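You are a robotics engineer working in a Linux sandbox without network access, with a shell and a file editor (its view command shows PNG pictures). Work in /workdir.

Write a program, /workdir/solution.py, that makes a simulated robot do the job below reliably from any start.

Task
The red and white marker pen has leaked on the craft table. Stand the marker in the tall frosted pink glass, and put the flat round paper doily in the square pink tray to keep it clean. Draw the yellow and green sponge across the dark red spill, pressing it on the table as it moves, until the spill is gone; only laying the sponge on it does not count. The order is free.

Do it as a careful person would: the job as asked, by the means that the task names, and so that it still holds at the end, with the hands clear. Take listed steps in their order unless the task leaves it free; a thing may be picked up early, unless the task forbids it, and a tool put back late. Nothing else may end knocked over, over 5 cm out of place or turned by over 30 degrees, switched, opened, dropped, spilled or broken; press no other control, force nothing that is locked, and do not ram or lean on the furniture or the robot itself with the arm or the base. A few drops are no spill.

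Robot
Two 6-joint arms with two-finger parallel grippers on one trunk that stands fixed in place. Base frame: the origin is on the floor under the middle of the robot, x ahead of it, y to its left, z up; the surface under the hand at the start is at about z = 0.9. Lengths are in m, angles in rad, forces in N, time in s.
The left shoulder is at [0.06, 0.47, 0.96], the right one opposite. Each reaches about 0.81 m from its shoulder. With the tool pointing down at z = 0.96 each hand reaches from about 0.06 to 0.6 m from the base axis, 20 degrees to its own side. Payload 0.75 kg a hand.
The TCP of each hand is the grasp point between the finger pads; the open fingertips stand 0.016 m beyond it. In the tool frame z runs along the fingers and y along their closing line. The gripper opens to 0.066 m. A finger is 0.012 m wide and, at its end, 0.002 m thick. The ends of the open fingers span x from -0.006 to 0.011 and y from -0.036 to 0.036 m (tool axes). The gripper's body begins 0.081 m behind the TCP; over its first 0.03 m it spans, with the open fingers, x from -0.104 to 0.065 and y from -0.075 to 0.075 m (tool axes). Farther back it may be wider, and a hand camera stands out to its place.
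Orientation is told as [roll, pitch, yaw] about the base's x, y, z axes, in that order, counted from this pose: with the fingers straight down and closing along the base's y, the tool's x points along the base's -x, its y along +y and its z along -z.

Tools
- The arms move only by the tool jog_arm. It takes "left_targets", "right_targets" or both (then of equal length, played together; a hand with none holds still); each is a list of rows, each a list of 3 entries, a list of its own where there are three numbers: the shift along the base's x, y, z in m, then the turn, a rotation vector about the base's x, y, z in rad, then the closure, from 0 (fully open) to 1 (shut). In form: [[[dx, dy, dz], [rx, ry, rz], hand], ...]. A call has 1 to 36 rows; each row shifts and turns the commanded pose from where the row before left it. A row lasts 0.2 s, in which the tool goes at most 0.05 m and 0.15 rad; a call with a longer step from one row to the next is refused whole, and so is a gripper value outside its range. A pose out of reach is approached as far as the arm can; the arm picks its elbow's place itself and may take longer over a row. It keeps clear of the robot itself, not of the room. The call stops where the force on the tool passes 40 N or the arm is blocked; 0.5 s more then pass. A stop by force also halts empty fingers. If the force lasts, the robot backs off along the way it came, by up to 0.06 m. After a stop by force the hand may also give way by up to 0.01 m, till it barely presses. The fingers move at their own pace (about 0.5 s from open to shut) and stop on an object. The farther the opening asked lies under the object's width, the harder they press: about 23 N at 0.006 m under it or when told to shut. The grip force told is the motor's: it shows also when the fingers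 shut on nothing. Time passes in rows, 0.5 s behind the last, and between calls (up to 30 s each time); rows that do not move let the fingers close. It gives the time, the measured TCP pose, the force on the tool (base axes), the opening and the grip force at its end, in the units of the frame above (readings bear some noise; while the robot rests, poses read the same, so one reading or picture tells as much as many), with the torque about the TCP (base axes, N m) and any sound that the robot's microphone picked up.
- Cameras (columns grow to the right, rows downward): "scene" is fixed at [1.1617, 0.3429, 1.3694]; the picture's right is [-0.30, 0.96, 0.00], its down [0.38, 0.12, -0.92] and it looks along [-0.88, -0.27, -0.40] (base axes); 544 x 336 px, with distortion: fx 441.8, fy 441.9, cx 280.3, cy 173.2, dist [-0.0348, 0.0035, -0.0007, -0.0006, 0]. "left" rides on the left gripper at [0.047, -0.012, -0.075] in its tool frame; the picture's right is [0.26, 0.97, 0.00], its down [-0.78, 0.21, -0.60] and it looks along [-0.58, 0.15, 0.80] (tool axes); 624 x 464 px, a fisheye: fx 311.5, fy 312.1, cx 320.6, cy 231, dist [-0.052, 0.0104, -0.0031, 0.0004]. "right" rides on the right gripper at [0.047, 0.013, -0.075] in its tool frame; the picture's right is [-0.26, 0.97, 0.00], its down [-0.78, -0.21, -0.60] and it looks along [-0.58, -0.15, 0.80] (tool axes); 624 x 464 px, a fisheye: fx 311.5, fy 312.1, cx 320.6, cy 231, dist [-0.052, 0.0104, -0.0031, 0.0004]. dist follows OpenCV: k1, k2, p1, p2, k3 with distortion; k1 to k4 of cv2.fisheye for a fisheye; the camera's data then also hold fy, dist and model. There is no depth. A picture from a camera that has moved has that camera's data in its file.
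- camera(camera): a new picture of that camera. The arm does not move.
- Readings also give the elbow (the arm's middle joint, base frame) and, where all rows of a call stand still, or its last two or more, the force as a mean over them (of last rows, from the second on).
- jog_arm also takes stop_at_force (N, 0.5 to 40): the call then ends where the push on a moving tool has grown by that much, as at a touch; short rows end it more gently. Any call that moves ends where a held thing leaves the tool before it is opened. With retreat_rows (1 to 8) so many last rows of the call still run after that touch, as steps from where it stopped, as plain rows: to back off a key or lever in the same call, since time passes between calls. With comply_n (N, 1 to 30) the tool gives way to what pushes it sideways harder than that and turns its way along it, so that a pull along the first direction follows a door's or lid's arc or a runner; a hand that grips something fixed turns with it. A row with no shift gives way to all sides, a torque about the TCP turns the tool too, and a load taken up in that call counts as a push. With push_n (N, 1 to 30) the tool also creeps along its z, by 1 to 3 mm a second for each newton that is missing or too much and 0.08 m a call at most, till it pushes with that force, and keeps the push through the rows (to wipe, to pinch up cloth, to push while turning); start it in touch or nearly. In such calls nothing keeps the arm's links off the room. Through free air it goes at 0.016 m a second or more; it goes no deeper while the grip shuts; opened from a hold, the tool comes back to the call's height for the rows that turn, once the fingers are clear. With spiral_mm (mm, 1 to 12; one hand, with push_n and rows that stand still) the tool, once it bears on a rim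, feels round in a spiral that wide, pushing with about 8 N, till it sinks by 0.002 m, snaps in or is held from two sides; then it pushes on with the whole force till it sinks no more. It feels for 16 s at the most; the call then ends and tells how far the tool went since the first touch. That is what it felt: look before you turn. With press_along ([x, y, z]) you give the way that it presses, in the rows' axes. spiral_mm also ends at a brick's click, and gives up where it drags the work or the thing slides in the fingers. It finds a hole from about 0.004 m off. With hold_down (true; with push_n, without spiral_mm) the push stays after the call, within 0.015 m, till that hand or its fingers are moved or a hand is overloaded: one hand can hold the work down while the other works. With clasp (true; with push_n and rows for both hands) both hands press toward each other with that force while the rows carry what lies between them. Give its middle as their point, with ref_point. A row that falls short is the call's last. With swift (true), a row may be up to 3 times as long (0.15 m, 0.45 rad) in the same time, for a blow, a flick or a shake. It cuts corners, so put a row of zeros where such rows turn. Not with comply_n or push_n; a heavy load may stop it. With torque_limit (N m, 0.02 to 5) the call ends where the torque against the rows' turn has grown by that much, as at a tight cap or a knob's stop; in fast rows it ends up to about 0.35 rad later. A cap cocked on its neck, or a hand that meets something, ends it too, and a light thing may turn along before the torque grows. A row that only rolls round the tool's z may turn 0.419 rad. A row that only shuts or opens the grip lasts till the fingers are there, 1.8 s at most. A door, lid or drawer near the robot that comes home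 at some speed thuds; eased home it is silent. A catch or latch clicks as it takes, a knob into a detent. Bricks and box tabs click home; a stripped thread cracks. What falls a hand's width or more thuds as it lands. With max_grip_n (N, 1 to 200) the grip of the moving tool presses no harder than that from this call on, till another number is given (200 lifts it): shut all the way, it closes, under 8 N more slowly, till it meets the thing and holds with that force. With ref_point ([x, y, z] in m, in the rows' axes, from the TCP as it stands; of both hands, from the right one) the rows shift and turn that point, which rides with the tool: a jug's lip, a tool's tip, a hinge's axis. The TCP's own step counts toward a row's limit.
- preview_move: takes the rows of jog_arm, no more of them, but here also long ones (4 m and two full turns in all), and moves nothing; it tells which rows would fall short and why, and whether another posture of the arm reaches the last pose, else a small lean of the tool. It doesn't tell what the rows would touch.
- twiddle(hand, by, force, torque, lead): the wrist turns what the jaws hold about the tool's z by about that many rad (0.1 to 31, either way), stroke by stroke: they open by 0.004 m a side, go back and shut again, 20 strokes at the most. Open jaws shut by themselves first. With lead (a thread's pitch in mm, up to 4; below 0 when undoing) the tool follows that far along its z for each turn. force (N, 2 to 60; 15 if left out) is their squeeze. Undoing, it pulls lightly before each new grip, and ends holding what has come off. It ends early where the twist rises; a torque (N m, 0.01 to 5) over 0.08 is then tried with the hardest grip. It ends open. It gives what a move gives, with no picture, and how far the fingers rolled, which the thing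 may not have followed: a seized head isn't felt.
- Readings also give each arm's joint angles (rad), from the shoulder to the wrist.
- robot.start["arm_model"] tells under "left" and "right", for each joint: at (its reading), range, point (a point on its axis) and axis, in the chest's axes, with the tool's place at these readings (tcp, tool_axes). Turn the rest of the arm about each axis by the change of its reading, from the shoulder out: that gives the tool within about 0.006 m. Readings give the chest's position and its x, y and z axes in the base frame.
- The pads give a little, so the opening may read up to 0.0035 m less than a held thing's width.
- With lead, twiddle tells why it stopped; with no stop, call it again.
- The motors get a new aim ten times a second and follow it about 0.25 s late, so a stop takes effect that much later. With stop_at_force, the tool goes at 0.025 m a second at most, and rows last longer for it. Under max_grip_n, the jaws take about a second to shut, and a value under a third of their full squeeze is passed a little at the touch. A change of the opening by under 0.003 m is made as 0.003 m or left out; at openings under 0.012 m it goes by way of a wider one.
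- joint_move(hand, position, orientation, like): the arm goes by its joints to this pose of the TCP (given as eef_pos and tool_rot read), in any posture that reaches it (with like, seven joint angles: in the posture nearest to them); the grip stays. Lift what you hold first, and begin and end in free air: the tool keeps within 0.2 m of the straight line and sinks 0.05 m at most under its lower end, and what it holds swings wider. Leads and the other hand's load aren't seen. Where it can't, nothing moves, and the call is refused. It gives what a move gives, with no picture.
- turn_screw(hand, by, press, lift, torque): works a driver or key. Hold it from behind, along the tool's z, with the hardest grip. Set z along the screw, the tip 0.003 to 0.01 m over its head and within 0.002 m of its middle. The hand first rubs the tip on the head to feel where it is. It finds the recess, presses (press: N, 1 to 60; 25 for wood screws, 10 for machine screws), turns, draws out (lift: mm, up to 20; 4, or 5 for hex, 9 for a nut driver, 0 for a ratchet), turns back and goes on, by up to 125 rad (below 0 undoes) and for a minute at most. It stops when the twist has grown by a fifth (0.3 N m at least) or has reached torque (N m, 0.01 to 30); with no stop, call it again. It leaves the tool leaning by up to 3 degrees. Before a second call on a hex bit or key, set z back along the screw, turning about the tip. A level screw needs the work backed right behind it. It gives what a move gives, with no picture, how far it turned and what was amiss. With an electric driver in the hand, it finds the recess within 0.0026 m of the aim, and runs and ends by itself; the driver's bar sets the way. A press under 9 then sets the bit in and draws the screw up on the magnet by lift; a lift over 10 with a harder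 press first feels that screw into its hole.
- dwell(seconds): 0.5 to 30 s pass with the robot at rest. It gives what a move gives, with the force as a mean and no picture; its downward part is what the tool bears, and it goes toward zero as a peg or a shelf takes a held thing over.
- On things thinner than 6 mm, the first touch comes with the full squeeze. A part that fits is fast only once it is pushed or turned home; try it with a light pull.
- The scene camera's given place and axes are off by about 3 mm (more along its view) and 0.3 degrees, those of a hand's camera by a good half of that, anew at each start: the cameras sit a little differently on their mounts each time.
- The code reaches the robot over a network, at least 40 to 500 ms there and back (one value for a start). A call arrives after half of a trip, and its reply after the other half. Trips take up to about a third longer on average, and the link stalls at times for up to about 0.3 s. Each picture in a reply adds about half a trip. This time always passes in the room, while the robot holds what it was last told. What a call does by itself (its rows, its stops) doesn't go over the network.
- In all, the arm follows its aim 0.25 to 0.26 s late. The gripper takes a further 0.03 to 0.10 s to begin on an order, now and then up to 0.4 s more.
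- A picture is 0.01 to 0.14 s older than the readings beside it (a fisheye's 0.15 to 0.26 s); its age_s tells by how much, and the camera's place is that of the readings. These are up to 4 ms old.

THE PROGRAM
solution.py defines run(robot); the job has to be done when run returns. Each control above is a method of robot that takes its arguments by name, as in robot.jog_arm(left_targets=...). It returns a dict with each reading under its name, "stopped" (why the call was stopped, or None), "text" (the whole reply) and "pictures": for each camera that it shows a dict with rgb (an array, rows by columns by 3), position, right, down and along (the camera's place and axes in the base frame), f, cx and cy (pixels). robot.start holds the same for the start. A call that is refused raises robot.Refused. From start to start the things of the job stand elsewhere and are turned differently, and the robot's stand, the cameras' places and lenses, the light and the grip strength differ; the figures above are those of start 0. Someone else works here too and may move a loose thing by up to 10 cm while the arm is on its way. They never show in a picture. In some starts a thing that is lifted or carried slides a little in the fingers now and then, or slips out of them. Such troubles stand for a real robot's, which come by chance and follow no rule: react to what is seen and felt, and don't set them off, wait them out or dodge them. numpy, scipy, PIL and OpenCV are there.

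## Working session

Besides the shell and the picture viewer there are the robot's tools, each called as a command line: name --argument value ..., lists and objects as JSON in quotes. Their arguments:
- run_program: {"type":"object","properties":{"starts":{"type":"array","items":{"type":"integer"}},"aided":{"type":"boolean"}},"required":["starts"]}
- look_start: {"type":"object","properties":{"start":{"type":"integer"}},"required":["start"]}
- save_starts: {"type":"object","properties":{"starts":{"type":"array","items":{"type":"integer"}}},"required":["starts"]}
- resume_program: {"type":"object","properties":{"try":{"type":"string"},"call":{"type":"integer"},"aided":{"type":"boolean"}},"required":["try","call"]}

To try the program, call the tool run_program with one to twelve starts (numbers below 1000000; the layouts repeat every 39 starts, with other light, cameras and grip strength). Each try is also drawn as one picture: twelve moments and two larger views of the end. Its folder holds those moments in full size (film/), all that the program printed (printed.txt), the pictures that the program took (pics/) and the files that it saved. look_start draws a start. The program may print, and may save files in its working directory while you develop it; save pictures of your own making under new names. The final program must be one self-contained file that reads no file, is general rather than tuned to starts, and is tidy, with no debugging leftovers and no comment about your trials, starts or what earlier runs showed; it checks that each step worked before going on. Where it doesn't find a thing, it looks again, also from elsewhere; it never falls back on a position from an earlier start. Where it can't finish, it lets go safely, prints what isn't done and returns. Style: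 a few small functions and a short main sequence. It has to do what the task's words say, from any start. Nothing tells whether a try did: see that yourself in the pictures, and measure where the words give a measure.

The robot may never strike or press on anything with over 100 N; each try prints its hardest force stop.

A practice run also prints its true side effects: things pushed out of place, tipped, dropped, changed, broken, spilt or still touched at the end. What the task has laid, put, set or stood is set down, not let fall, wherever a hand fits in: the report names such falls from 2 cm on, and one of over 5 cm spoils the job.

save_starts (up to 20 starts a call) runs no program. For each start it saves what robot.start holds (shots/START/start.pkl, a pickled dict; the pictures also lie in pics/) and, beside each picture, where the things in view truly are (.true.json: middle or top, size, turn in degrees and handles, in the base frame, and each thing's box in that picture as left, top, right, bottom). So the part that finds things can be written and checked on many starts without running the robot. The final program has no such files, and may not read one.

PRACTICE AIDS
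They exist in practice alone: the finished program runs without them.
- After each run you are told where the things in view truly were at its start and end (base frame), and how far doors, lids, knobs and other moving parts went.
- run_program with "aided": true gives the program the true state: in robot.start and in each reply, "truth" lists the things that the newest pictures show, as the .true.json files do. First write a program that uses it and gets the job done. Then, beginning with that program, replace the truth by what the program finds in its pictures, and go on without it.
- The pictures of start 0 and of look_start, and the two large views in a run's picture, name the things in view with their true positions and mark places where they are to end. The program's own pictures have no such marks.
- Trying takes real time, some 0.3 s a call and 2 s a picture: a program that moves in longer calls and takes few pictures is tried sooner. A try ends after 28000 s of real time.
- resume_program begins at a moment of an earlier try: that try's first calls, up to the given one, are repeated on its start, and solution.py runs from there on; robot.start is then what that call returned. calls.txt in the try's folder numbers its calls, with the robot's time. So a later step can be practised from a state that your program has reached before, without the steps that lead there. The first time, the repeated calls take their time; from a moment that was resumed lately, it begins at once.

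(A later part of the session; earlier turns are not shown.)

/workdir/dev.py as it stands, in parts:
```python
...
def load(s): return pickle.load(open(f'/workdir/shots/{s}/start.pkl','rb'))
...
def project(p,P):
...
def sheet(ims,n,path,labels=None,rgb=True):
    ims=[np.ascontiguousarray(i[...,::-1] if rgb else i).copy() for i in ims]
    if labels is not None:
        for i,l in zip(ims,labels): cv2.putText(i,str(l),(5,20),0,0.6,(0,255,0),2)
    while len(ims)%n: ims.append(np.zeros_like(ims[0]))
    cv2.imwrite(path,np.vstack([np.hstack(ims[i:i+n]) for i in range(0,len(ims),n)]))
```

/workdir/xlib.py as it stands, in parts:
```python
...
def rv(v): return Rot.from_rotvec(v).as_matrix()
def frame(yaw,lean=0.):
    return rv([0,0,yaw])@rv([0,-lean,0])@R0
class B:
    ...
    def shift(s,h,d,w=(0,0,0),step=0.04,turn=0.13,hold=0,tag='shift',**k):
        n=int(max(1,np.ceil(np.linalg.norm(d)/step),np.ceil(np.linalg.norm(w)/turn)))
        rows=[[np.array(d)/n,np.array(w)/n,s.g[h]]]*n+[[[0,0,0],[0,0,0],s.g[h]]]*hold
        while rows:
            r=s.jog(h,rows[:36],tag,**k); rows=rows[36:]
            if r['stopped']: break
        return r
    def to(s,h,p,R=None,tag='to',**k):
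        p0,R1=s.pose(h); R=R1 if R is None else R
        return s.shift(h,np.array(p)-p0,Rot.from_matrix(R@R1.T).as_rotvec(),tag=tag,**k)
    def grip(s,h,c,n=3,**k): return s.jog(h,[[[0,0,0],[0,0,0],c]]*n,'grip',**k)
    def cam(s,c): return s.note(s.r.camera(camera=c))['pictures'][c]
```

```bash
cd /workdir; ls runs/003_start1 runs/003_start1/pics; cat runs/003_start1/calls.txt; grep -v -E '^(right|chest|left_elbow)' runs/003_start1/printed.txt | cut -c1-250 | head -90
```

```text
runs/003_start1:
calls.txt
film
film.png
pics
printed.txt
solution.py

runs/003_start1/pics:
000_left.json
000_left.png
000_right.json
000_right.png
000_scene.json
000_scene.png
008_left.json
008_left.png
009_scene.json
009_scene.png
012_left.json
012_left.png
014_left.json
014_left.png
016_scene.json
016_scene.png
018_left.json
018_left.png
019_scene.json
019_scene.png
022_left.json
022_left.png
023_scene.json
023_scene.png
026_left.json
026_left.png
027_scene.json
027_scene.png
1 0.8 s jog_arm
2 1.7 s jog_arm
3 2.5 s jog_arm
4 4.5 s jog_arm
5 5.6 s jog_arm
6 6.4 s jog_arm
7 6.6 s camera
8 6.9 s camera
9 8.2 s jog_arm
10 9.8 s jog_arm
11 9.9 s camera
12 11.9 s jog_arm
13 12.0 s camera
14 12.2 s camera
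15 13.7 s jog_arm
16 13.9 s camera
17 14.1 s camera
18 16.2 s jog_arm
19 17.2 s jog_arm
20 17.4 s camera
21 17.6 s camera
22 19.1 s jog_arm
23 20.4 s jog_arm
24 20.5 s camera
25 20.7 s camera
dict_keys(['stopped', 'text', 'time_s', 'left_eef_pos', 'left_tool_rot', 'left_contact_force', 'left_torque', 'left_grip_width', 'left_finger_force', 'left_joint angles', 'left_elbow', 'right_eef_pos', 'right_tool_rot', 'right_contact_force', 'right_
shift      t=0.8 [0.2848, 0.0559, 1.0932] [0.012, 0.007, -0.002] F [7.9, -15.6, 11.5] w 0.066 0.1 
time_s: 0.8
left_eef_pos: [0.2848, 0.0559, 1.0932]
left_tool_rot: [0.012, 0.007, -0.002]
left_contact_force: [7.9, -15.6, 11.5]
left_mean force: [5.18, -9.45, 7.19]
left_torque: [0.39, 0.17, 0.01]
left_grip_width: 0.066
left_finger_force: 0.1
left_joint angles: [1.073, 0.468, 0.0, 0.792, 0.0, 1.895, 1.072]
left joints allow a turn about the tool's z of: [4.014, -1.92]
dict_keys(['stopped', 'text', 'time_s', 'left_eef_pos', 'left_tool_rot', 'left_contact_force', 'left_mean force', 'left_torque', 'left_grip_width', 'left_finger_force', 'left_joint angles', 'left_elbow', 'right_eef_pos', 'right_tool_rot', 'right_cont
shift      t=1.7 [0.2848, 0.0559, 1.093] [0.012, 0.007, -0.002] F [7.9, -14.6, 10.5] w 0.066 0.1 
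shift      t=2.5 [0.2847, 0.0559, 1.0929] [0.012, 0.007, -0.002] F [8.1, -13.2, 9.3] w 0.066 0.1 
to         t=4.5 [0.4261, 0.0546, 1.003] [-0.016, -0.084, -0.845] F [-19.1, 20.7, -8.3] w 0.0401 0.1 
to         t=5.6 [0.4324, 0.0488, 0.9477] [-0.005, -0.105, -0.85] F [8.8, -10.0, 6.0] w 0.0401 0.1 
to         t=6.4 [0.4309, 0.0505, 0.9377] [0.002, -0.096, -0.852] F [10.8, -11.0, 5.5] w 0.0401 0.1 
shift      t=8.2 [0.4299, 0.0515, 0.9325] [0.002, -0.089, -0.852] F [-11.2, 12.2, -5.8] w 0.0401 0.0 stopped in row 2 (left hand): the force on the tool changed by as much as was asked; the commanded pose now lies on the row's line, as far along as t
time_s: 8.2
left_eef_pos: [0.4299, 0.0515, 0.9325]
left_tool_rot: [0.002, -0.089, -0.852]
left_contact_force: [-11.2, 12.2, -5.8]
left_torque: [-0.33, -0.27, 0.0]
left_grip_width: 0.0401
left_finger_force: 0.0
left_joint angles: [0.848, 0.712, 0.0, 0.913, -0.002, 1.426, -0.005]
left joints allow a turn about the tool's z of: [2.967, -2.967]
stopped in row 2 (left hand): the force on the tool changed by as much as was asked; the commanded pose now lies on the row's line, as far along as the tool got
shift      t=9.8 [0.4318, 0.049, 0.9284] [0.002, -0.108, -0.852] F [6.4, -5.8, 6.3] w 0.0401 0.1 
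time_s: 9.8
left_eef_pos: [0.4318, 0.049, 0.9284]
left_tool_rot: [0.002, -0.108, -0.852]
left_contact_force: [6.4, -5.8, 6.3]
left_mean force: [3.36, -3.16, 3.15]
left_torque: [0.29, 0.3, -0.05]
left_grip_width: 0.0401
left_finger_force: 0.1
left_joint angles: [0.848, 0.712, 0.0, 0.929, -0.002, 1.395, -0.003]
left joints allow a turn about the tool's z of: [2.967, -2.967]
grip       t=11.9 [0.4327, 0.047, 0.9176] [0.004, -0.11, -0.852] F [4.0, -3.6, 5.7] w 0.0 25.8 
time_s: 11.9
left_eef_pos: [0.4327, 0.047, 0.9176]
left_tool_rot: [0.004, -0.11, -0.852]
left_contact_force: [4.0, -3.6, 5.7]
left_mean force: [0.52, -0.02, 4.36]
left_torque: [0.27, 0.33, 0.01]
left_grip_width: 0.0
left_finger_force: 25.8
left_joint angles: [0.85, 0.723, 0.0, 0.946, -0.003, 1.365, -0.003]
left joints allow a turn about the tool's z of: [2.967, -2.967]
{'name': 'flat paper doily', 'centre': [0.43, 0.05, 0.9], 'corners': [[0.381, -0.02, 0.9], [0.5, 0.001, 0.9], [0.479, 0.119, 0.9], [0.36, 0.099, 0.9]], 'top_z': 0.9, 'own_corners': [[0.479, 0.119, 0.9], [0.36, 0.099, 0.9], [0.381, -0.02, 0.9], [0.5, 
shift      t=13.7 [0.4319, 0.0473, 0.9919] [0.003, -0.106, -0.852] F [-21.1, 23.4, -8.7] w 0.0 25.7 
{'name': 'flat paper doily', 'centre': [0.43, 0.05, 0.9], 'corners': [[0.381, -0.02, 0.9], [0.5, 0.001, 0.9], [0.479, 0.119, 0.9], [0.36, 0.099, 0.9]], 'top_z': 0.9, 'own_corners': [[0.479, 0.119, 0.9], [0.36, 0.099, 0.9], [0.381, -0.02, 0.9], [0.5, 
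to         t=16.2 [0.4521, 0.3027, 0.9844] [-0.014, -0.086, -0.852] F [17.8, -7.2, 3.4] w 0.0 25.8 
to         t=17.2 [0.4497, 0.3062, 0.9538] [-0.002, -0.112, -0.852] F [5.1, -2.2, 5.4] w 0.0 25.9 
{'name': 'flat paper doily', 'centre': [0.43, 0.05, 0.9], 'corners': [[0.381, -0.02, 0.9], [0.5, 0.001, 0.9], [0.479, 0.119, 0.9], [0.36, 0.099, 0.9]], 'top_z': 0.9, 'own_corners': [[0.479, 0.119, 0.9], [0.36, 0.099, 0.9], [0.381, -0.02, 0.9], [0.5, 
grip       t=19.1 [0.4496, 0.3066, 0.9526] [-0.002, -0.11, -0.852] F [1.5, -1.4, 3.3] w 0.0459 0.1 
shift      t=20.4 [0.4517, 0.3049, 1.0357] [-0.021, -0.082, -0.855] F [-0.7, -0.3, -7.7] w 0.0459 0.1 
{'name': 'flat paper doily', 'centre': [0.43, 0.05, 0.9], 'corners': [[0.381, -0.02, 0.9], [0.5, 0.001, 0.9], [0.479, 0.119, 0.9], [0.36, 0.099, 0.9]], 'top_z': 0.9, 'own_corners': [[0.479, 0.119, 0.9], [0.36, 0.099, 0.9], [0.381, -0.02, 0.9], [0.5, 
```

View /workdir/runs/003_start1/film.png

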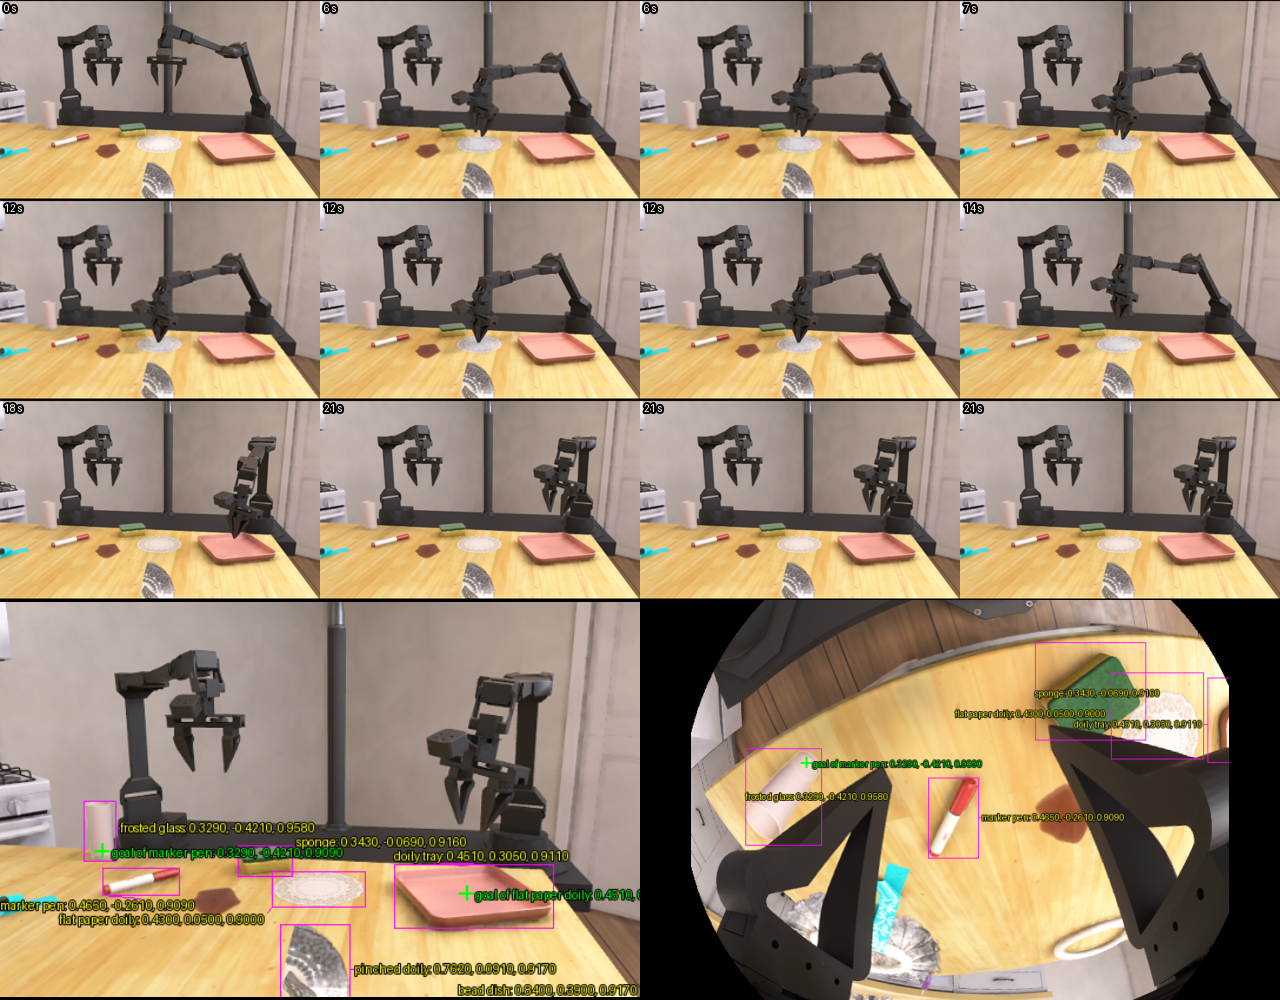

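```bash
cd /workdir; cat > x1.py <<'E'
def run(robot):
    b=B(robot); h='left'
    d=np.array(b.th['flat paper doily']['centre']); 
    yaw=np.arctan2(d[1]-0.47,d[0]-0.06)
    R=frame(yaw,0.1)
    b.g[h]=0.4
    b.to(h,d+[0,0,0.10],R); b.to(h,d+[0,0,0.04],R)
    for i in range(12):
        r=b.shift(h,[0,0,-0.003],hold=1); print('      ',r['left_joint angles'])
    b.cam('left'); b.cam('scene')
    for c in (0.6,0.8,1):
        r=b.grip(h,c,3); b.cam('left')
    b.cam('scene'); print(b.th['flat paper doily'])
    b.shift(h,[0,0,0.08],step=0.02)
    b.cam('left'); b.cam('scene'); print(b.th['flat paper doily'])
    t=np.array(b.th['doily tray']['centre'])
    b.to(h,t+[0,0,0.08]); b.to(h,t+[0,0,0.03]); b.cam('left'); b.cam('scene'); print(b.th['flat paper doily'])
    b.grip(h,0.3); b.shift(h,[0,0,0.1]); b.cam('left'); b.cam('scene'); print(b.th['flat paper doily'])
E
cat xlib.py x1.py > solution.py
cat > pv.py <<'E'
import sys,glob,cv2,numpy as np,os
from dev import sheet
# pv.py run cam [ncols] [scale] [slice]
run=sorted(glob.glob(f'/workdir/runs/{sys.argv[1]}*'))[-1]; cam=sys.argv[2]
n=int(sys.argv[3]) if len(sys.argv)>3 else 3; sc=float(sys.argv[4]) if len(sys.argv)>4 else 0.75
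fs=sorted(f for f in glob.glob(f'{run}/pics/*.png') if any(f.endswith('_'+c+'.png') for c in cam.split(',')))
if len(sys.argv)>5: fs=eval(f'fs[{sys.argv[5]}]')
ims=[cv2.imread(f) for f in fs]; H=max(i.shape[0] for i in ims); W=max(i.shape[1] for i in ims)
ims=[cv2.resize(cv2.copyMakeBorder(i,0,H-i.shape[0],0,W-i.shape[1],0),None,fx=sc,fy=sc,interpolation=cv2.INTER_AREA if sc<1 else cv2.INTER_CUBIC) for i in ims]
sheet(ims,n,'/workdir/pics/v.png',[os.path.basename(f)[:-4] for f in fs],rgb=False); print(run,len(fs))
E
```

```text
(no output)
```

run_program --starts '[1]' --aided true

```text
start 1: the program ran to its end; ended at 30 s after 34 calls; force stops 0; side effects: none; picture: runs/004_start1/film.png
truly, at the start (base frame, m): marker pen middle [0.465, -0.261, 0.909], turned 141.0 degrees; pink tumbler top [0.329, -0.421, 0.909], turned 96.0 degrees; flat paper doily middle [0.43, 0.05, 0.9], its own corners [[0.479, 0.119, 0.9], [0.36, 0.099, 0.9], [0.381, -0.02, 0.9], [0.5, 0.001, 0.9]], 100% lying open; doily tray middle [0.451, 0.305, 0.911], turned -70.0 degrees; sponge middle [0.343, -0.069, 0.916]; frosted glass middle [0.329, -0.421, 0.958], turned 96.0 degrees
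truly, at the end (base frame, m): marker pen middle [0.465, -0.261, 0.909], turned 141.0 degrees; pink tumbler top [0.329, -0.421, 0.909], turned 96.0 degrees; flat paper doily middle [0.417, 0.038, 0.9], its own corners [[0.465, 0.108, 0.9], [0.347, 0.086, 0.9], [0.369, -0.032, 0.9], [0.487, -0.01, 0.9]], 100% lying open; doily tray middle [0.451, 0.305, 0.911], turned -70.0 degrees; sponge middle [0.343, -0.069, 0.916]; frosted glass middle [0.329, -0.421, 0.958], turned 96.0 degrees; pinched doily middle [0.762, 0.091, 0.917], its own corners [[0.734, 0.119, 0.951], [0.805, 0.122, 0.906], [0.815, 0.111, 0.913], [0.722, 0.121, 0.942]], 31% lying open; bead dish middle [0.84, 0.39, 0.917], turned 180.0 degrees; wooden craft stick middle [0.86, 0.304, 0.901], turned -178.0 degrees; wooden craft stick middle [0.86, 0.277, 0.901], turned 180.0 degrees
0 
       [0.846, 0.717, 0.0, 0.962, 0.003, 1.353, -0.007]
shift      t=13.6 [0.433, 0.048, 0.9161] [-0.004, -0.117, -0.85] F [12.9, -14.6, 14.7] w 0.0398 0.0 
       [0.846, 0.714, 0.0, 0.967, 0.003, 1.344, -0.005]
shift      t=14.6 [0.4331, 0.0479, 0.9161] [-0.002, -0.124, -0.85] F [12.7, -13.1, 17.7] w 0.0398 0.1 
       [0.846, 0.71, 0.0, 0.976, 0.003, 1.333, -0.005]
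shift      t=15.7 [0.4335, 0.0475, 0.9161] [-0.002, -0.128, -0.85] F [11.9, -13.4, 18.1] w 0.0398 0.1 
       [0.846, 0.709, 0.0, 0.979, 0.003, 1.326, -0.005]
grip       t=17.5 [0.4354, 0.0491, 0.9161] [0.002, -0.136, -0.853] F [13.3, -13.3, 17.3] w 0.0269 0.4 
grip       t=19.1 [0.4359, 0.0496, 0.9159] [0.004, -0.136, -0.853] F [0.3, 1.6, 11.2] w 0.0133 0.3 
grip       t=20.8 [0.4358, 0.0496, 0.9156] [0.003, -0.136, -0.85] F [-4.2, 8.0, 6.5] w 0.0 25.5 
{'name': 'flat paper doily', 'centre': [0.419, 0.037, 0.9], 'corners': [[0.37, -0.032, 0.9], [0.489, -0.012, 0.9], [0.469, 0.106, 0.9], [0.35, 0.086, 0.9]], 'top_z': 0.9, 'own_corners': [[0.469, 0.106, 0.9], [0.35, 0.086, 0.9], [0.37, -0.032, 0.9], [0.489, -0.012, 0.9]], 'lies_open': 1.0}
shift      t=22.6 [0.4319, 0.0497, 0.9819] [0.003, -0.108, -0.853] F [-18.7, 22.2, -7.9] w 0.0 25.1 
{'name': 'flat paper doily', 'centre': [0.417, 0.038, 0.9], 'corners': [[0.369, -0.032, 0.9], [0.487, -0.01, 0.9], [0.465, 0.108, 0.9], [0.347, 0.086, 0.9]], 'top_z': 0.9, 'own_corners': [[0.465, 0.108, 0.9], [0.347, 0.086, 0.9], [0.369, -0.032, 0.9], [0.487, -0.01, 0.9]], 'lies_open': 1.0}
to         t=25.1 [0.451, 0.3023, 0.985] [-0.017, -0.087, -0.857] F [17.8, -7.8, 3.8] w 0.0 25.6 
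to         t=26.1 [0.4499, 0.3061, 0.9544] [-0.004, -0.115, -0.859] F [4.3, -1.9, 6.7] w 0.0 25.6 
{'name': 'flat paper doily', 'centre': [0.417, 0.038, 0.9], 'corners': [[0.369, -0.032, 0.9], [0.487, -0.01, 0.9], [0.465, 0.108, 0.9], [0.347, 0.086, 0.9]], 'top_z': 0.9, 'own_corners': [[0.465, 0.108, 0.9], [0.347, 0.086, 0.9], [0.369, -0.032, 0.9], [0.487, -0.01, 0.9]], 'lies_open': 1.0}
grip       t=28.0 [0.45, 0.3065, 0.9532] [-0.002, -0.115, -0.859] F [-0.5, -0.1, 4.0] w 0.0459 0.0 
shift      t=29.2 [0.4512, 0.3048, 1.0349] [-0.023, -0.087, -0.861] F [-1.2, -0.6, -7.8] w 0.0459 0.0 
{'name': 'flat paper doily', 'centre': [0.417, 0.038, 0.9], 'corners': [[0.369, -0.032, 0.9], [0.487, -0.01, 0.9], [0.465, 0.108, 0.9], [0.347, 0.086, 0.9]], 'top_z': 0.9, 'own_corners': [[0.465, 0.108, 0.9], [0.347, 0.086, 0.9], [0.369, -0.032, 0.9], [0.487, -0.01, 0.9]], 'lies_open': 1.0}
```

```bash
cd /workdir; head -22 runs/004_start1/printed.txt | cut -c1-150; python3 pv.py 004 left 3 0.8 1:
```

```text
to         t=2.0 [0.4262, 0.0535, 1.003] [-0.016, -0.086, -0.843] F [-19.1, 20.7, -8.4] w 0.0401 0.1 
to         t=3.0 [0.4331, 0.0492, 0.9402] [-0.005, -0.103, -0.852] F [7.9, -7.5, 6.4] w 0.0401 0.1 
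shift      t=4.1 [0.4329, 0.0493, 0.9355] [-0.003, -0.103, -0.852] F [7.2, -6.5, 5.8] w 0.0401 0.1 
       [0.843, 0.717, 0.0, 0.897, 0.005, 1.426, -0.009]
shift      t=5.2 [0.4327, 0.0489, 0.9335] [-0.003, -0.105, -0.852] F [7.6, -7.7, 6.8] w 0.0401 0.1 
       [0.845, 0.717, 0.0, 0.904, 0.005, 1.417, -0.009]
shift      t=6.3 [0.4325, 0.0491, 0.9295] [-0.003, -0.105, -0.852] F [7.8, -9.0, 4.8] w 0.0401 0.0 
       [0.845, 0.717, 0.0, 0.918, 0.005, 1.405, -0.009]
shift      t=7.3 [0.4323, 0.049, 0.9272] [-0.003, -0.105, -0.852] F [7.2, -7.5, 6.8] w 0.0401 0.1 
       [0.845, 0.717, 0.0, 0.925, 0.005, 1.396, -0.007]
shift      t=8.3 [0.4322, 0.0491, 0.9247] [-0.003, -0.105, -0.852] F [7.2, -7.7, 6.2] w 0.0401 0.1 
       [0.845, 0.717, 0.0, 0.934, 0.005, 1.388, -0.007]
shift      t=9.4 [0.4321, 0.0489, 0.9223] [-0.004, -0.107, -0.852] F [7.1, -6.2, 6.4] w 0.0401 0.1 
       [0.846, 0.717, 0.0, 0.941, 0.003, 1.377, -0.007]
shift      t=10.4 [0.4317, 0.0493, 0.9181] [-0.004, -0.105, -0.852] F [6.6, -7.4, 6.2] w 0.0401 0.0 
       [0.846, 0.717, 0.0, 0.955, 0.003, 1.365, -0.007]
shift      t=11.5 [0.4322, 0.0485, 0.9178] [-0.004, -0.11, -0.852] F [5.7, -5.0, 5.4] w 0.0401 0.1 
       [0.846, 0.717, 0.0, 0.956, 0.003, 1.36, -0.007]
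shift      t=12.5 [0.4321, 0.0486, 0.9163] [-0.003, -0.112, -0.852] F [7.9, -9.8, 11.3] w 0.0398 0.0 
       [0.846, 0.717, 0.0, 0.962, 0.003, 1.353, -0.007]
shift      t=13.6 [0.433, 0.048, 0.9161] [-0.004, -0.117, -0.85] F [12.9, -14.6, 14.7] w 0.0398 0.0 
       [0.846, 0.714, 0.0, 0.967, 0.003, 1.344, -0.005]
/workdir/runs/004_start1 7
```

View /workdir/pics/v.png

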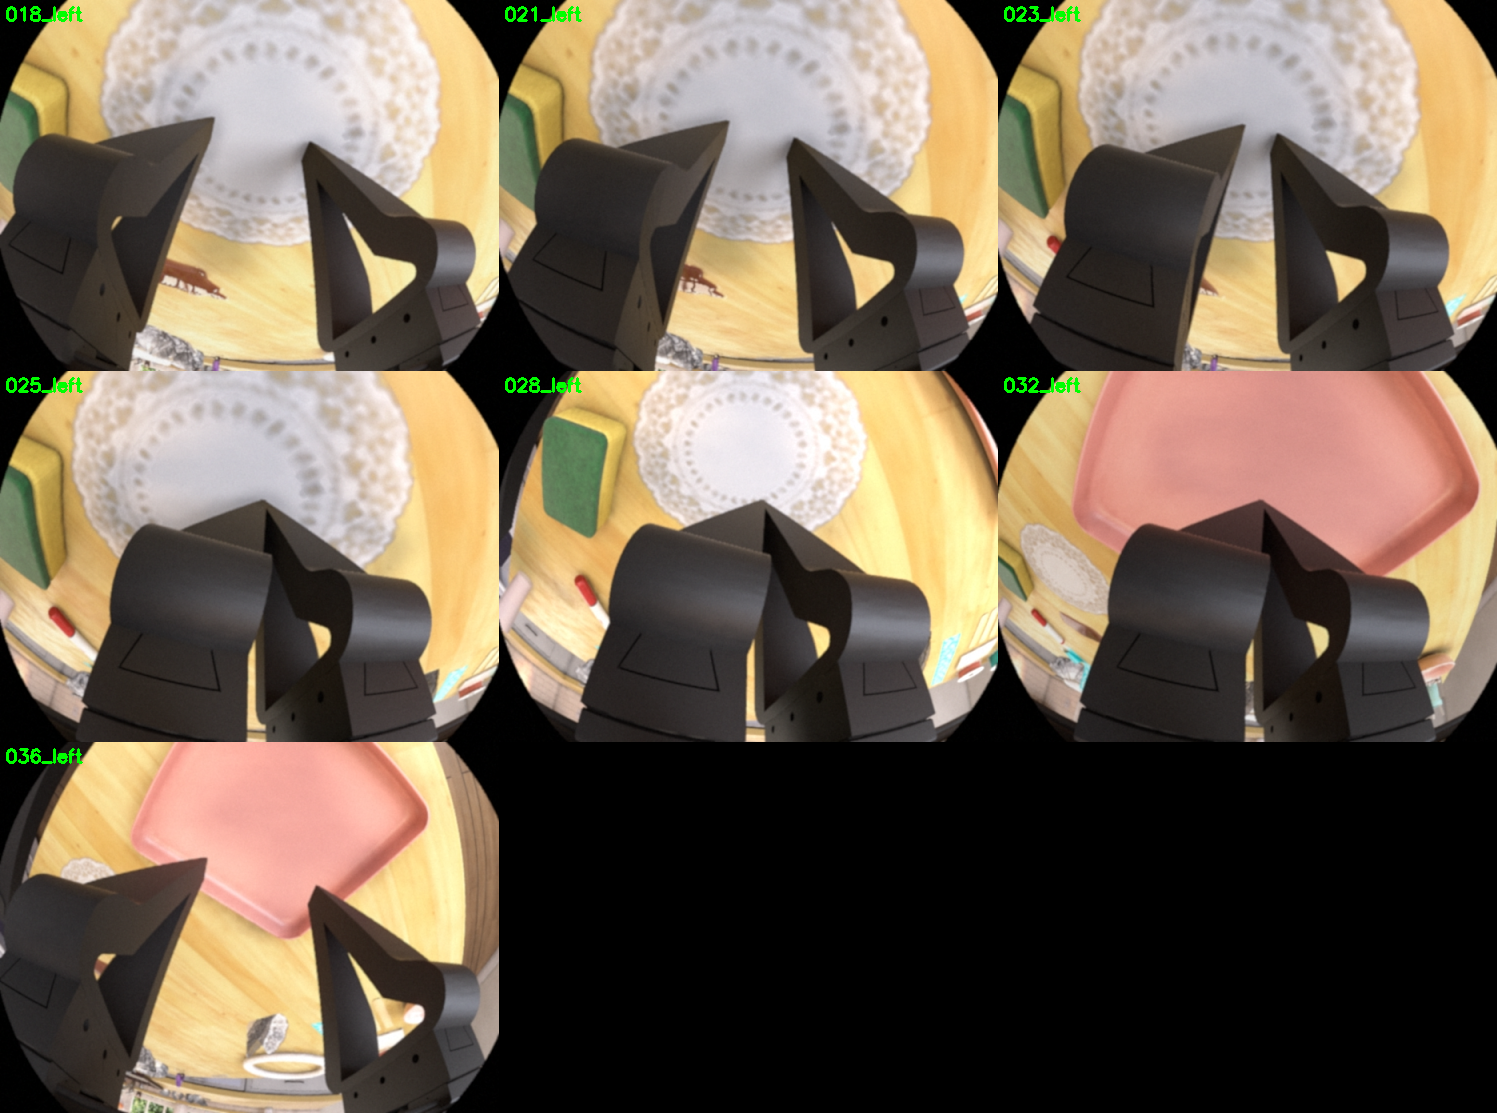

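```bash
cd /workdir; cat > fitbox.py <<'E'
from dev import *
from scipy.spatial.transform import Rotation as Rot
from scipy.optimize import least_squares
import itertools
np.set_printoptions(precision=1,suppress=True,linewidth=200)
def pts(t):
    if t['name']=='flat paper doily': return np.array(t['corners'])
    if 'size' in t and 'centre' in t and t.get('tilt',0)==0:
        s=np.array(t['size'])/2; R=Rot.from_euler('z',t['yaw'],degrees=True).as_matrix()
        return np.array([R@(s*k) for k in itertools.product([-1,1],repeat=3)])+t['centre']
    if t['name']=='sponge':
        c=np.array(t['corners']); return np.array([[*k[:2],z] for k in c for z in (0.9,0.932)])
def moved(p,x):
    q=dict(p); R=Rot.from_rotvec(x[:3]).as_matrix()
    for k in('right','down','along'): q[k]=R@p[k]
    q['position']=p['position']+x[3:]; return q
def fit(p,things):
    T=[(pts(t),np.array(t['box'])) for t in things if 'box' in t and pts(t) is not None]
    def res(x):
        q=moved(p,x); o=[]
        for P,b in T:
            uv=project(q,P); o+=list(np.r_[uv.min(0),uv.max(0)]-b)
        return np.r_[o,x[3:]*20]
    r=least_squares(res,np.zeros(6),loss='soft_l1'); return r.x,np.abs(r.fun).mean(),len(T)
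if __name__=='__main__':
  for s in range(20):
    d=load(s); o=''
    for c in ['scene','left','right']:
        th=json.load(open(f'shots/{s}/pics/000_{c}.true.json'))['things']
        x,e,n=fit(d['pictures'][c],th); o+=f'{c[0]} n{n} e{e:.1f} {np.degrees(x[:3])} {x[3:]*1000} | '
    print(s,o)
E
python3 fitbox.py
```

```text
0 s n5 e1.6 [ 1.6  1.  -2.2] [ 26.8 -26.7   4.8] | l n2 e4.0 [  4.2   4.3 -22.5] [167.5 -54.5   9.5] | r n5 e12.8 [-3.4  7.3 -3.7] [38.  -3.6 11.6] | 
1 s n5 e2.1 [ 0.5  1.2 -1.7] [ 19.  -28.6 -10.5] | l n4 e8.1 [-3.1 10.1  1.8] [42.2  2.6 21.1] | r n5 e7.8 [ 4.4 -3.7 -3. ] [-8.7 -7.1 -8.3] | 
2 s n5 e1.4 [-0.7  1.4  0.9] [ 24.    9.4 -10.5] | l n5 e11.4 [-6.4  8.1 -0.8] [52.6 34.7  7.1] | r n5 e10.4 [ 2.4  0.5 -2.1] [ 0.6 -1.5 12.5] | 
3 s n5 e1.8 [-0.4 -1.4  0.4] [  3.3  -4.3 -19.2] | l n3 e8.8 [ 9.5  8.  -7.5] [148.7 -66.4  98.4] | r n5 e10.1 [ -4.5  -6.6 -10.1] [-39.   46.7  -0.8] | 
4 s n6 e1.9 [ 2.   0.1 -3.1] [ 22.9 -93.9   8.3] | l n3 e7.1 [ 5.8  9.6 -4.7] [ 35.2 -13.9  71.7] | r n5 e21.7 [ 1.8  7.2 -5.6] [ 44.9 -25.2   1. ] | 
5 s n5 e1.5 [0.2 1.7 0.8] [ 22.    6.7 -11. ] | l n4 e9.7 [ 8.9 -4.   1.6] [ -5.1 -46.2 -34.3] | r n4 e5.4 [-3.3 -4.9 -1.5] [-14.   21.7  18.9] | 
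6 s n5 e1.8 [-1.1  1.   1.9] [34.3 28.5  3.4] | l n5 e7.6 [ -6.2 -10.6  -1.1] [-36.2  19.  -53.3] | r n5 e9.7 [-1.  -6.2 -7.6] [-39.4  30.8  -6.9] | 
7 s n5 e1.1 [ 0.3  1.5 -0.6] [23.8 -0.8 -7.9] | l n3 e7.1 [ 4.7 -3.8  4.9] [  1.3 -30.9 -21.9] | r n5 e18.1 [-2.3 -0.8  1.6] [ 5.  12.   8.1] | 
8 s n5 e0.8 [-0.4  0.8  1.1] [21.2 19.8 -9.7] | l n5 e12.5 [0.8 7.9 0. ] [19.9 -8.7 37.1] | r n5 e11.5 [-0.7 -2.  -4.3] [-13.1  -9.4 -11.7] | 
9 s n5 e1.8 [ 0.3 -0.9 -0. ] [-11.8  29.3  11.4] | l n4 e5.9 [4.2 1.5 2.9] [ 21.7 -20.5  -3.7] | r n4 e12.1 [-5.  -4.4 -4.6] [-17.3  33.  -15.1] | 
10 s n5 e1.0 [ 0.3  1.5 -0.7] [30.8 10.3 -3.6] | l n5 e8.2 [-1.4 -1.7  4.1] [ 0.1  2.7 -6. ] | r n5 e10.7 [  4.4 -18.3   2.3] [-80.1  -1.  -90.3] | 
11 s n5 e1.1 [-1.8 -0.3  2.5] [54.3  9.3 51. ] | l n5 e3.7 [-4.5 -2.8  2.1] [-18.5  -0.3 -11.4] | r n5 e12.1 [ -4.3 -16.2  -2.9] [-65.3  22.6 -54.5] | 
12 s n5 e1.2 [-0.4  1.2  1.3] [31.8 11.  -0.5] | l n5 e11.1 [-3.3 -8.2 -2.8] [-21.2   5.7 -35.8] | r n4 e7.2 [ 9.   7.8 -2.7] [ 31.5 -33.3   3.6] | 
13 s n5 e1.6 [ 0.5  1.5 -0.8] [32.8 -8.4 -9.9] | l n4 e7.4 [ 5.5  6.2 -1.8] [ 30.5 -28.7  -7.1] | r n5 e19.2 [ 3.2 -0.5  0.8] [-14.7  -8.1   7.1] | 
14 s n5 e1.4 [-0.6  0.2  0.8] [18.6  2.5 11.6] | l n4 e12.8 [ 4.6  2.2 -2.7] [ 16.3 -19.8 -11.5] | r n5 e13.1 [-0.7 -6.1  3. ] [-26.5 -14.9 -14.2] | 
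15 s n5 e1.2 [ 1.2  3.7 -1.3] [ 53.3 -15.6 -20.6] | l n4 e7.4 [-2.5  3.9 -7.8] [31.3 25.6 14.8] | r n5 e13.1 [-1.4  5.8  0.6] [16.4 -0.1 20.6] | 
16 s n5 e1.7 [-0.4  1.4  0.7] [ 16.9  17.5 -22. ] | l n2 e5.9 [-15.1 -30.2 -24.9] [ 117.5   82.3 -131.5] | r n5 e13.2 [  0.4 -14.3  -4.1] [-44.3  10.7 -77. ] | 
17 s n5 e1.1 [ 0.3  0.  -0. ] [13.9  4.2 -2.7] | l n4 e10.3 [ -6.  -17.6   2.2] [-32.6  16.1 -86. ] | r n5 e18.3 [ 4.   0.9 -4.1] [  0.8 -10.1 -17.9] | 
18 s n5 e2.1 [-0.1 -0.2  0.8] [-15.3  28.5  11.7] | l n5 e12.8 [-8.6 -0.5  0.3] [ 6.8 56.6 -6.1] | r n5 e11.6 [3.3 1.7 1.2] [ -6.2 -13.3  29.2] | 
19 s n5 e2.1 [ 0.1  1.3 -0.6] [20.6 -4.6 -8.6] | l n2 e10.4 [ 1.1 -1.5  1.1] [ -9.    5.  -16.3] | r n5 e8.5 [ 2.4  1.  -3.8] [13.7 -5.2  9.6] | 
```

```bash
cd /workdir; cat > x1.py <<'E'
def run(robot):
    b=B(robot); h='left'
    d=np.array(b.th['flat paper doily']['centre']); 
    yaw=np.arctan2(d[1]-0.47,d[0]-0.06)
    R=frame(yaw,0.1); side=R[:,1]
    b.to(h,d+[0,0,0.10]+side*0.04,R,hold=2); b.cam('left')
    b.to(h,d+[0,0,0.10]-side*0.04,R,hold=2); b.cam('left')
    b.to(h,d+[0,0,0.10],R,hold=2); b.cam('left')
    b.to(h,d+[0,0,0.04],R,hold=2); b.cam('left')
    for roll in (0.03,0.06,0.09):
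        d=np.array(b.th['flat paper doily']['centre']); 
        Rr=R@rv([-roll,0,0]); print('ROLL',roll,'finger +y z',Rr[2,1])
        b.g[h]=0.25
        b.to(h,d+[0,0,0.04],Rr,hold=2); b.to(h,d+[0,0,0.035],Rr,hold=2); b.cam('left')
        b.shift(h,[0,0,-0.031],step=0.005,hold=1); b.cam('left')
        for c in (0.6,1):
            r=b.grip(h,c,3); b.cam('left')
        b.shift(h,[0,0,0.06],step=0.02,hold=2)
        b.cam('left'); b.cam('scene'); t=b.th['flat paper doily']; print(t['centre'],t['top_z'],t['lies_open'])
        if t['top_z']>0.92: break
    t=np.array(b.th['doily tray']['centre'])
    b.to(h,t+[0,0,0.10]); b.to(h,t+[0,0,0.04]); b.cam('left'); b.cam('scene'); print(b.th['flat paper doily'])
    b.grip(h,0.3); b.shift(h,[0,0,0.1]); b.cam('left'); b.cam('scene'); print(b.th['flat paper doily'])
E
cat xlib.py x1.py > solution.py
```

```text
(no output)
```

run_program --starts '[1]' --aided true

```text
start 1: the program ran to its end; ended at 51 s after 52 calls; force stops 0; side effects: none; picture: runs/005_start1/film.png
truly, at the start (base frame, m): marker pen middle [0.465, -0.261, 0.909], turned 141.0 degrees; pink tumbler top [0.329, -0.421, 0.909], turned 96.0 degrees; flat paper doily middle [0.43, 0.05, 0.9], its own corners [[0.479, 0.119, 0.9], [0.36, 0.099, 0.9], [0.381, -0.02, 0.9], [0.5, 0.001, 0.9]], 100% lying open; doily tray middle [0.451, 0.305, 0.911], turned -70.0 degrees; sponge middle [0.343, -0.069, 0.916]; frosted glass middle [0.329, -0.421, 0.958], turned 96.0 degrees
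truly, at the end (base frame, m): marker pen middle [0.465, -0.261, 0.909], turned 141.0 degrees; pink tumbler top [0.329, -0.421, 0.909], turned 96.0 degrees; flat paper doily middle [0.426, 0.05, 0.907], its own corners [[0.472, 0.121, 0.903], [0.357, 0.095, 0.92], [0.38, -0.02, 0.9], [0.497, 0.004, 0.907]], 100% lying open; doily tray middle [0.451, 0.305, 0.911], turned -70.0 degrees; sponge middle [0.343, -0.069, 0.916]; frosted glass middle [0.329, -0.421, 0.958], turned 96.0 degrees; pinched doily middle [0.762, 0.091, 0.917], its own corners [[0.734, 0.119, 0.951], [0.805, 0.122, 0.906], [0.815, 0.111, 0.913], [0.722, 0.121, 0.942]], 31% lying open; bead dish middle [0.84, 0.39, 0.917], turned 180.0 degrees; wooden craft stick middle [0.86, 0.304, 0.901], turned -178.0 degrees
.1] w 0.0 25.3 
[0.415, 0.036, 0.9] 0.9 1.0
ROLL 0.06 finger +y z 0.05966443621380591
to         t=19.3 [0.4155, 0.0358, 0.9499] [0.059, -0.115, -0.853] F [14.4, -15.9, 5.3] w 0.0496 0.1 
to         t=20.6 [0.4148, 0.0355, 0.9428] [0.061, -0.115, -0.855] F [7.8, -9.2, 7.5] w 0.0496 0.1 
shift      t=23.0 [0.4148, 0.0353, 0.9175] [0.06, -0.125, -0.857] F [3.6, -5.8, 5.6] w 0.0496 0.1 
grip       t=24.6 [0.4142, 0.0352, 0.9164] [0.061, -0.124, -0.848] F [-2.0, 3.6, 3.4] w 0.0269 0.0 
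grip       t=26.3 [0.4143, 0.0354, 0.9159] [0.063, -0.124, -0.848] F [0.0, 0.0, 3.0] w 0.0 25.7 
shift      t=28.1 [0.4142, 0.0356, 0.9681] [0.064, -0.108, -0.847] F [-15.1, 18.1, -8.6] w 0.0 26.0 
[0.415, 0.036, 0.9] 0.9 1.0
ROLL 0.09 finger +y z 0.08942953082116696
to         t=29.8 [0.4162, 0.0353, 0.9501] [0.085, -0.115, -0.853] F [3.2, -4.3, 6.6] w 0.0496 0.0 
to         t=31.0 [0.4147, 0.0358, 0.9349] [0.091, -0.103, -0.848] F [4.2, -5.1, 6.3] w 0.0496 0.0 
shift      t=33.5 [0.4158, 0.0343, 0.9166] [0.089, -0.126, -0.852] F [10.7, -12.8, 20.6] w 0.0496 0.1 
grip       t=35.1 [0.4131, 0.0317, 0.9166] [0.082, -0.129, -0.852] F [4.1, -7.5, 15.6] w 0.0269 0.6 
grip       t=41.4 [0.412, 0.0302, 0.9163] [0.084, -0.134, -0.852] F [4.6, -9.1, 16.0] w 0.0065 4.3 
shift      t=43.4 [0.4123, 0.0362, 0.9555] [0.093, -0.094, -0.846] F [10.4, -13.9, 6.2] w 0.0 23.5 stopped in row 4 (left hand): the held thing left the tool; the commanded pose is now the measured one
[0.426, 0.05, 0.907] 0.924 1.0
to         t=45.9 [0.4532, 0.3024, 1.0106] [0.082, -0.089, -0.843] F [16.7, -7.4, 1.4] w 0.0 23.0 
to         t=46.9 [0.4483, 0.3072, 0.9636] [0.089, -0.108, -0.846] F [3.8, -2.8, 4.7] w 0.0 23.2 
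{'name': 'flat paper doily', 'centre': [0.426, 0.05, 0.907], 'corners': [[0.387, -0.024, 0.901], [0.501, 0.011, 0.906], [0.472, 0.121, 0.903], [0.353, 0.088, 0.918]], 'top_z': 0.924, 'own_corners': [[0.472, 0.121, 0.903], [0.357, 0.095, 0.92], [0.38, -0.02, 0.9], [0.497, 0.004, 0.907]], 'lies_open': 1.0}
grip       t=49.0 [0.448, 0.3076, 0.9618] [0.087, -0.108, -0.846] F [2.0, -1.8, 4.0] w 0.0459 0.0 
shift      t=50.3 [0.45, 0.3066, 1.0444] [0.073, -0.077, -0.845] F [-0.3, -1.1, -8.9] w 0.0459 0.0 
{'name': 'flat paper doily', 'centre': [0.426, 0.05, 0.907], 'corners': [[0.387, -0.024, 0.901], [0.501, 0.011, 0.906], [0.472, 0.121, 0.903], [0.353, 0.088, 0.918]], 'top_z': 0.924, 'own_corners': [[0.472, 0.121, 0.903], [0.357, 0.095, 0.92], [0.38, -0.02, 0.9], [0.497, 0.004, 0.907]], 'lies_open': 1.0}
```

```bash
cd /workdir; head -14 runs/005_start1/printed.txt | cut -c1-150; cat runs/005_start1/calls.txt | tr '\n' ';'; python3 pv.py 005 left 5 0.55 5:
```

```text
to         t=2.4 [0.4588, 0.0783, 1.003] [-0.019, -0.091, -0.846] F [-23.8, 21.8, -11.3] w 0.066 0.0 
to         t=4.3 [0.4009, 0.024, 0.9948] [-0.005, -0.091, -0.852] F [-6.3, 9.9, -3.9] w 0.066 0.0 
to         t=5.7 [0.4296, 0.0484, 0.9901] [0.004, -0.087, -0.85] F [18.3, -21.6, 7.0] w 0.066 0.2 
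to         t=7.3 [0.4289, 0.0522, 0.9347] [0.0, -0.089, -0.848] F [20.0, -23.6, 3.8] w 0.066 0.1 
ROLL 0.03 finger +y z 0.029845647641081045
to         t=8.8 [0.4295, 0.0517, 0.937] [0.031, -0.093, -0.854] F [0.4, 0.5, -8.4] w 0.05 0.1 
to         t=10.1 [0.4301, 0.051, 0.9381] [0.033, -0.098, -0.845] F [-1.2, 1.8, -4.8] w 0.05 0.0 
shift      t=12.5 [0.4308, 0.0491, 0.9165] [0.031, -0.121, -0.845] F [17.4, -19.8, 6.1] w 0.05 0.0 
grip       t=14.1 [0.431, 0.0495, 0.9162] [0.031, -0.122, -0.845] F [11.0, -12.3, 1.5] w 0.0258 0.6 
grip       t=15.8 [0.4308, 0.0495, 0.9159] [0.031, -0.122, -0.845] F [13.7, -14.9, 2.7] w 0.0 25.3 
shift      t=17.6 [0.4305, 0.0493, 0.9679] [0.03, -0.11, -0.839] F [-4.7, 6.0, -9.1] w 0.0 25.3 
[0.415, 0.036, 0.9] 0.9 1.0
ROLL 0.06 finger +y z 0.05966443621380591
to         t=19.3 [0.4155, 0.0358, 0.9499] [0.059, -0.115, -0.853] F [14.4, -15.9, 5.3] w 0.0496 0.1 
1 2.4 s jog_arm;2 2.5 s camera;3 4.3 s jog_arm;4 4.4 s camera;5 5.7 s jog_arm;6 5.8 s camera;7 7.3 s jog_arm;8 7.5 s camera;9 8.8 s jog_arm;10 10.1 s jog_arm;11 10.2 s camera;12 12.5 s jog_arm;13 12.6 s camera;14 14.1 s jog_arm;15 14.2 s camera;16 15.8 s jog_arm;17 15.9 s camera;18 17.6 s jog_arm;19 17.8 s camera;20 18.0 s camera;21 19.3 s jog_arm;22 20.6 s jog_arm;23 20.7 s camera;24 23.0 s jog_arm;25 23.1 s camera;26 24.6 s jog_arm;27 24.8 s camera;28 26.3 s jog_arm;29 26.4 s camera;30 28.1 s jog_arm;31 28.3 s camera;32 28.5 s camera;33 29.8 s jog_arm;34 31.0 s jog_arm;35 31.1 s camera;36 33.5 s jog_arm;37 33.6 s camera;38 35.1 s jog_arm;39 35.2 s camera;40 41.4 s jog_arm;41 41.5 s camera;42 43.4 s jog_arm;43 43.6 s camera;44 43.8 s camera;45 45.9 s jog_arm;46 46.9 s jog_arm;47 47.1 s camera;48 47.3 s camera;49 49.0 s jog_arm;50 50.3 s jog_arm;51 50.4 s camera;52 50.6 s camera;/workdir/runs/005_start1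 17
```

View /workdir/pics/v.png

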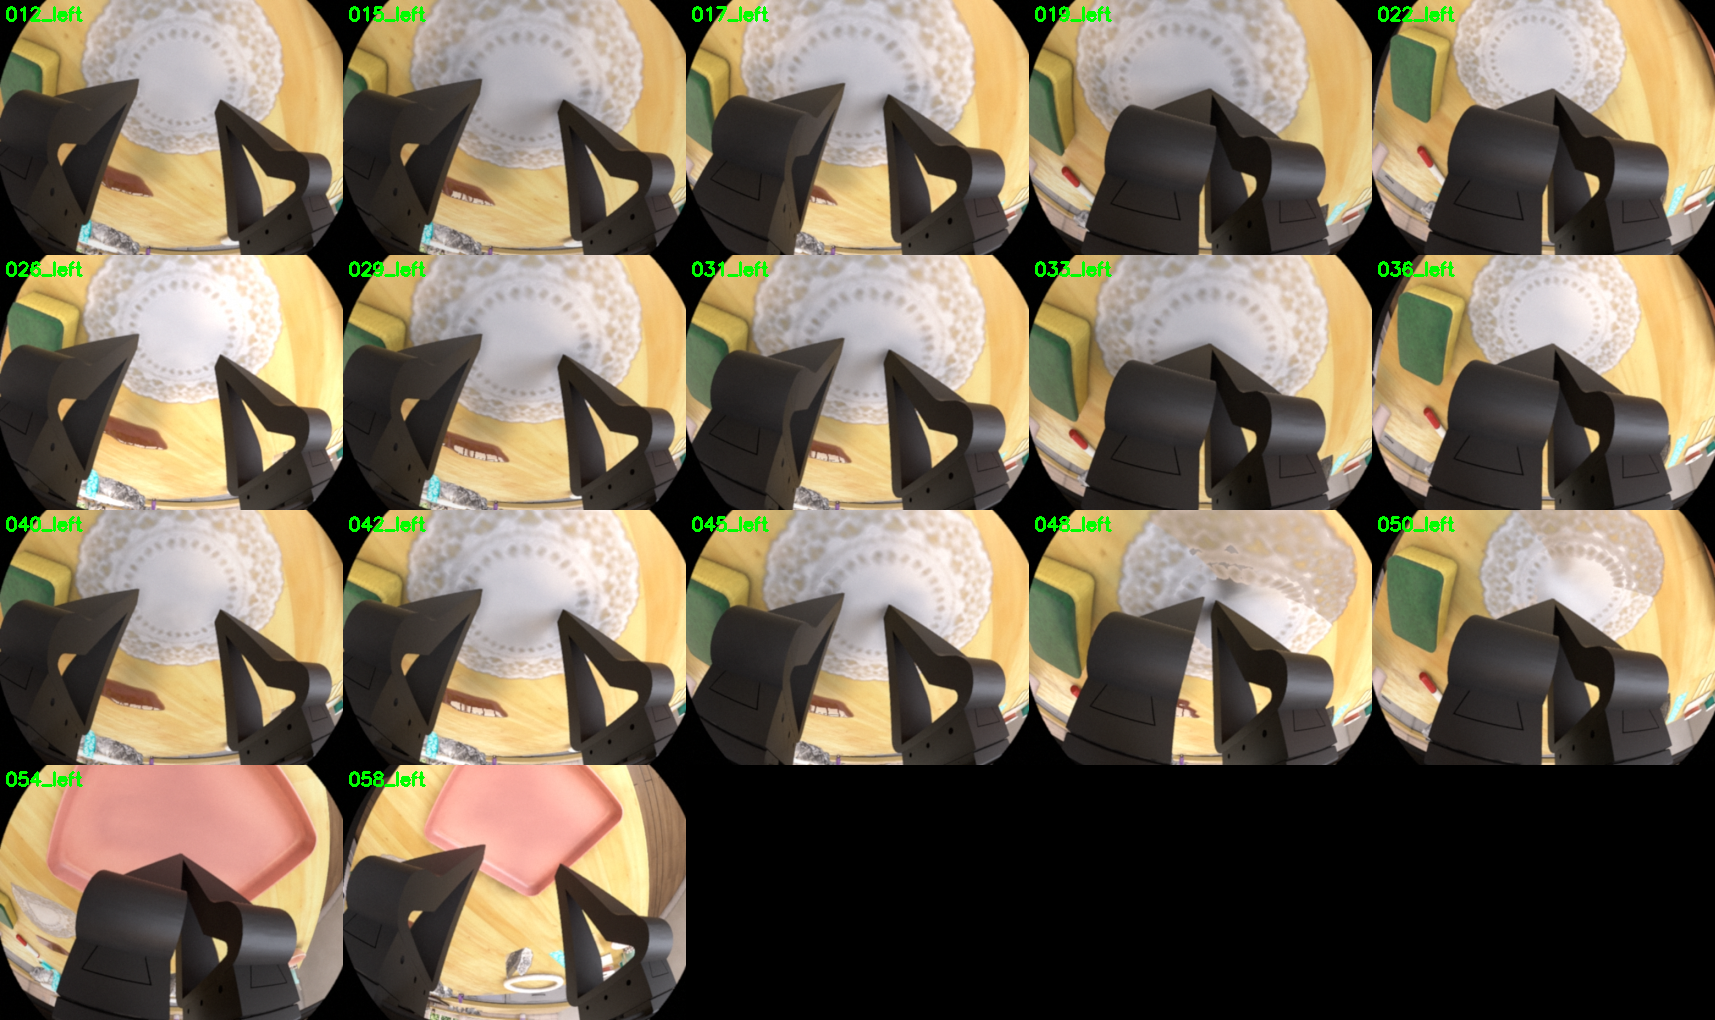

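```bash
cd /workdir; python3 -c "
import cv2,numpy as np
from dev import *
r='runs/005_start1/pics/'
a=cv2.imread(r+'048_left.png')[:300,100:620]; b=cv2.imread(r+'050_left.png')[:300,100:620]
c=cv2.imread(r+'051_scene.png')[140:290,150:410]; c=cv2.resize(c,None,fx=2,fy=2,interpolation=cv2.INTER_CUBIC)
d=load(9)['pictures']['scene']['rgb'][...,::-1][36:,24:]; e=load(18)['pictures']['scene']['rgb'][...,::-1][36:,24:]; f=load(39)['pictures']['scene']['rgb'][...,::-1][36:,:520]
sheet([a,b,c,d,e,f],3,'pics/v.png',rgb=False)
"
```

```text
(no output)
```

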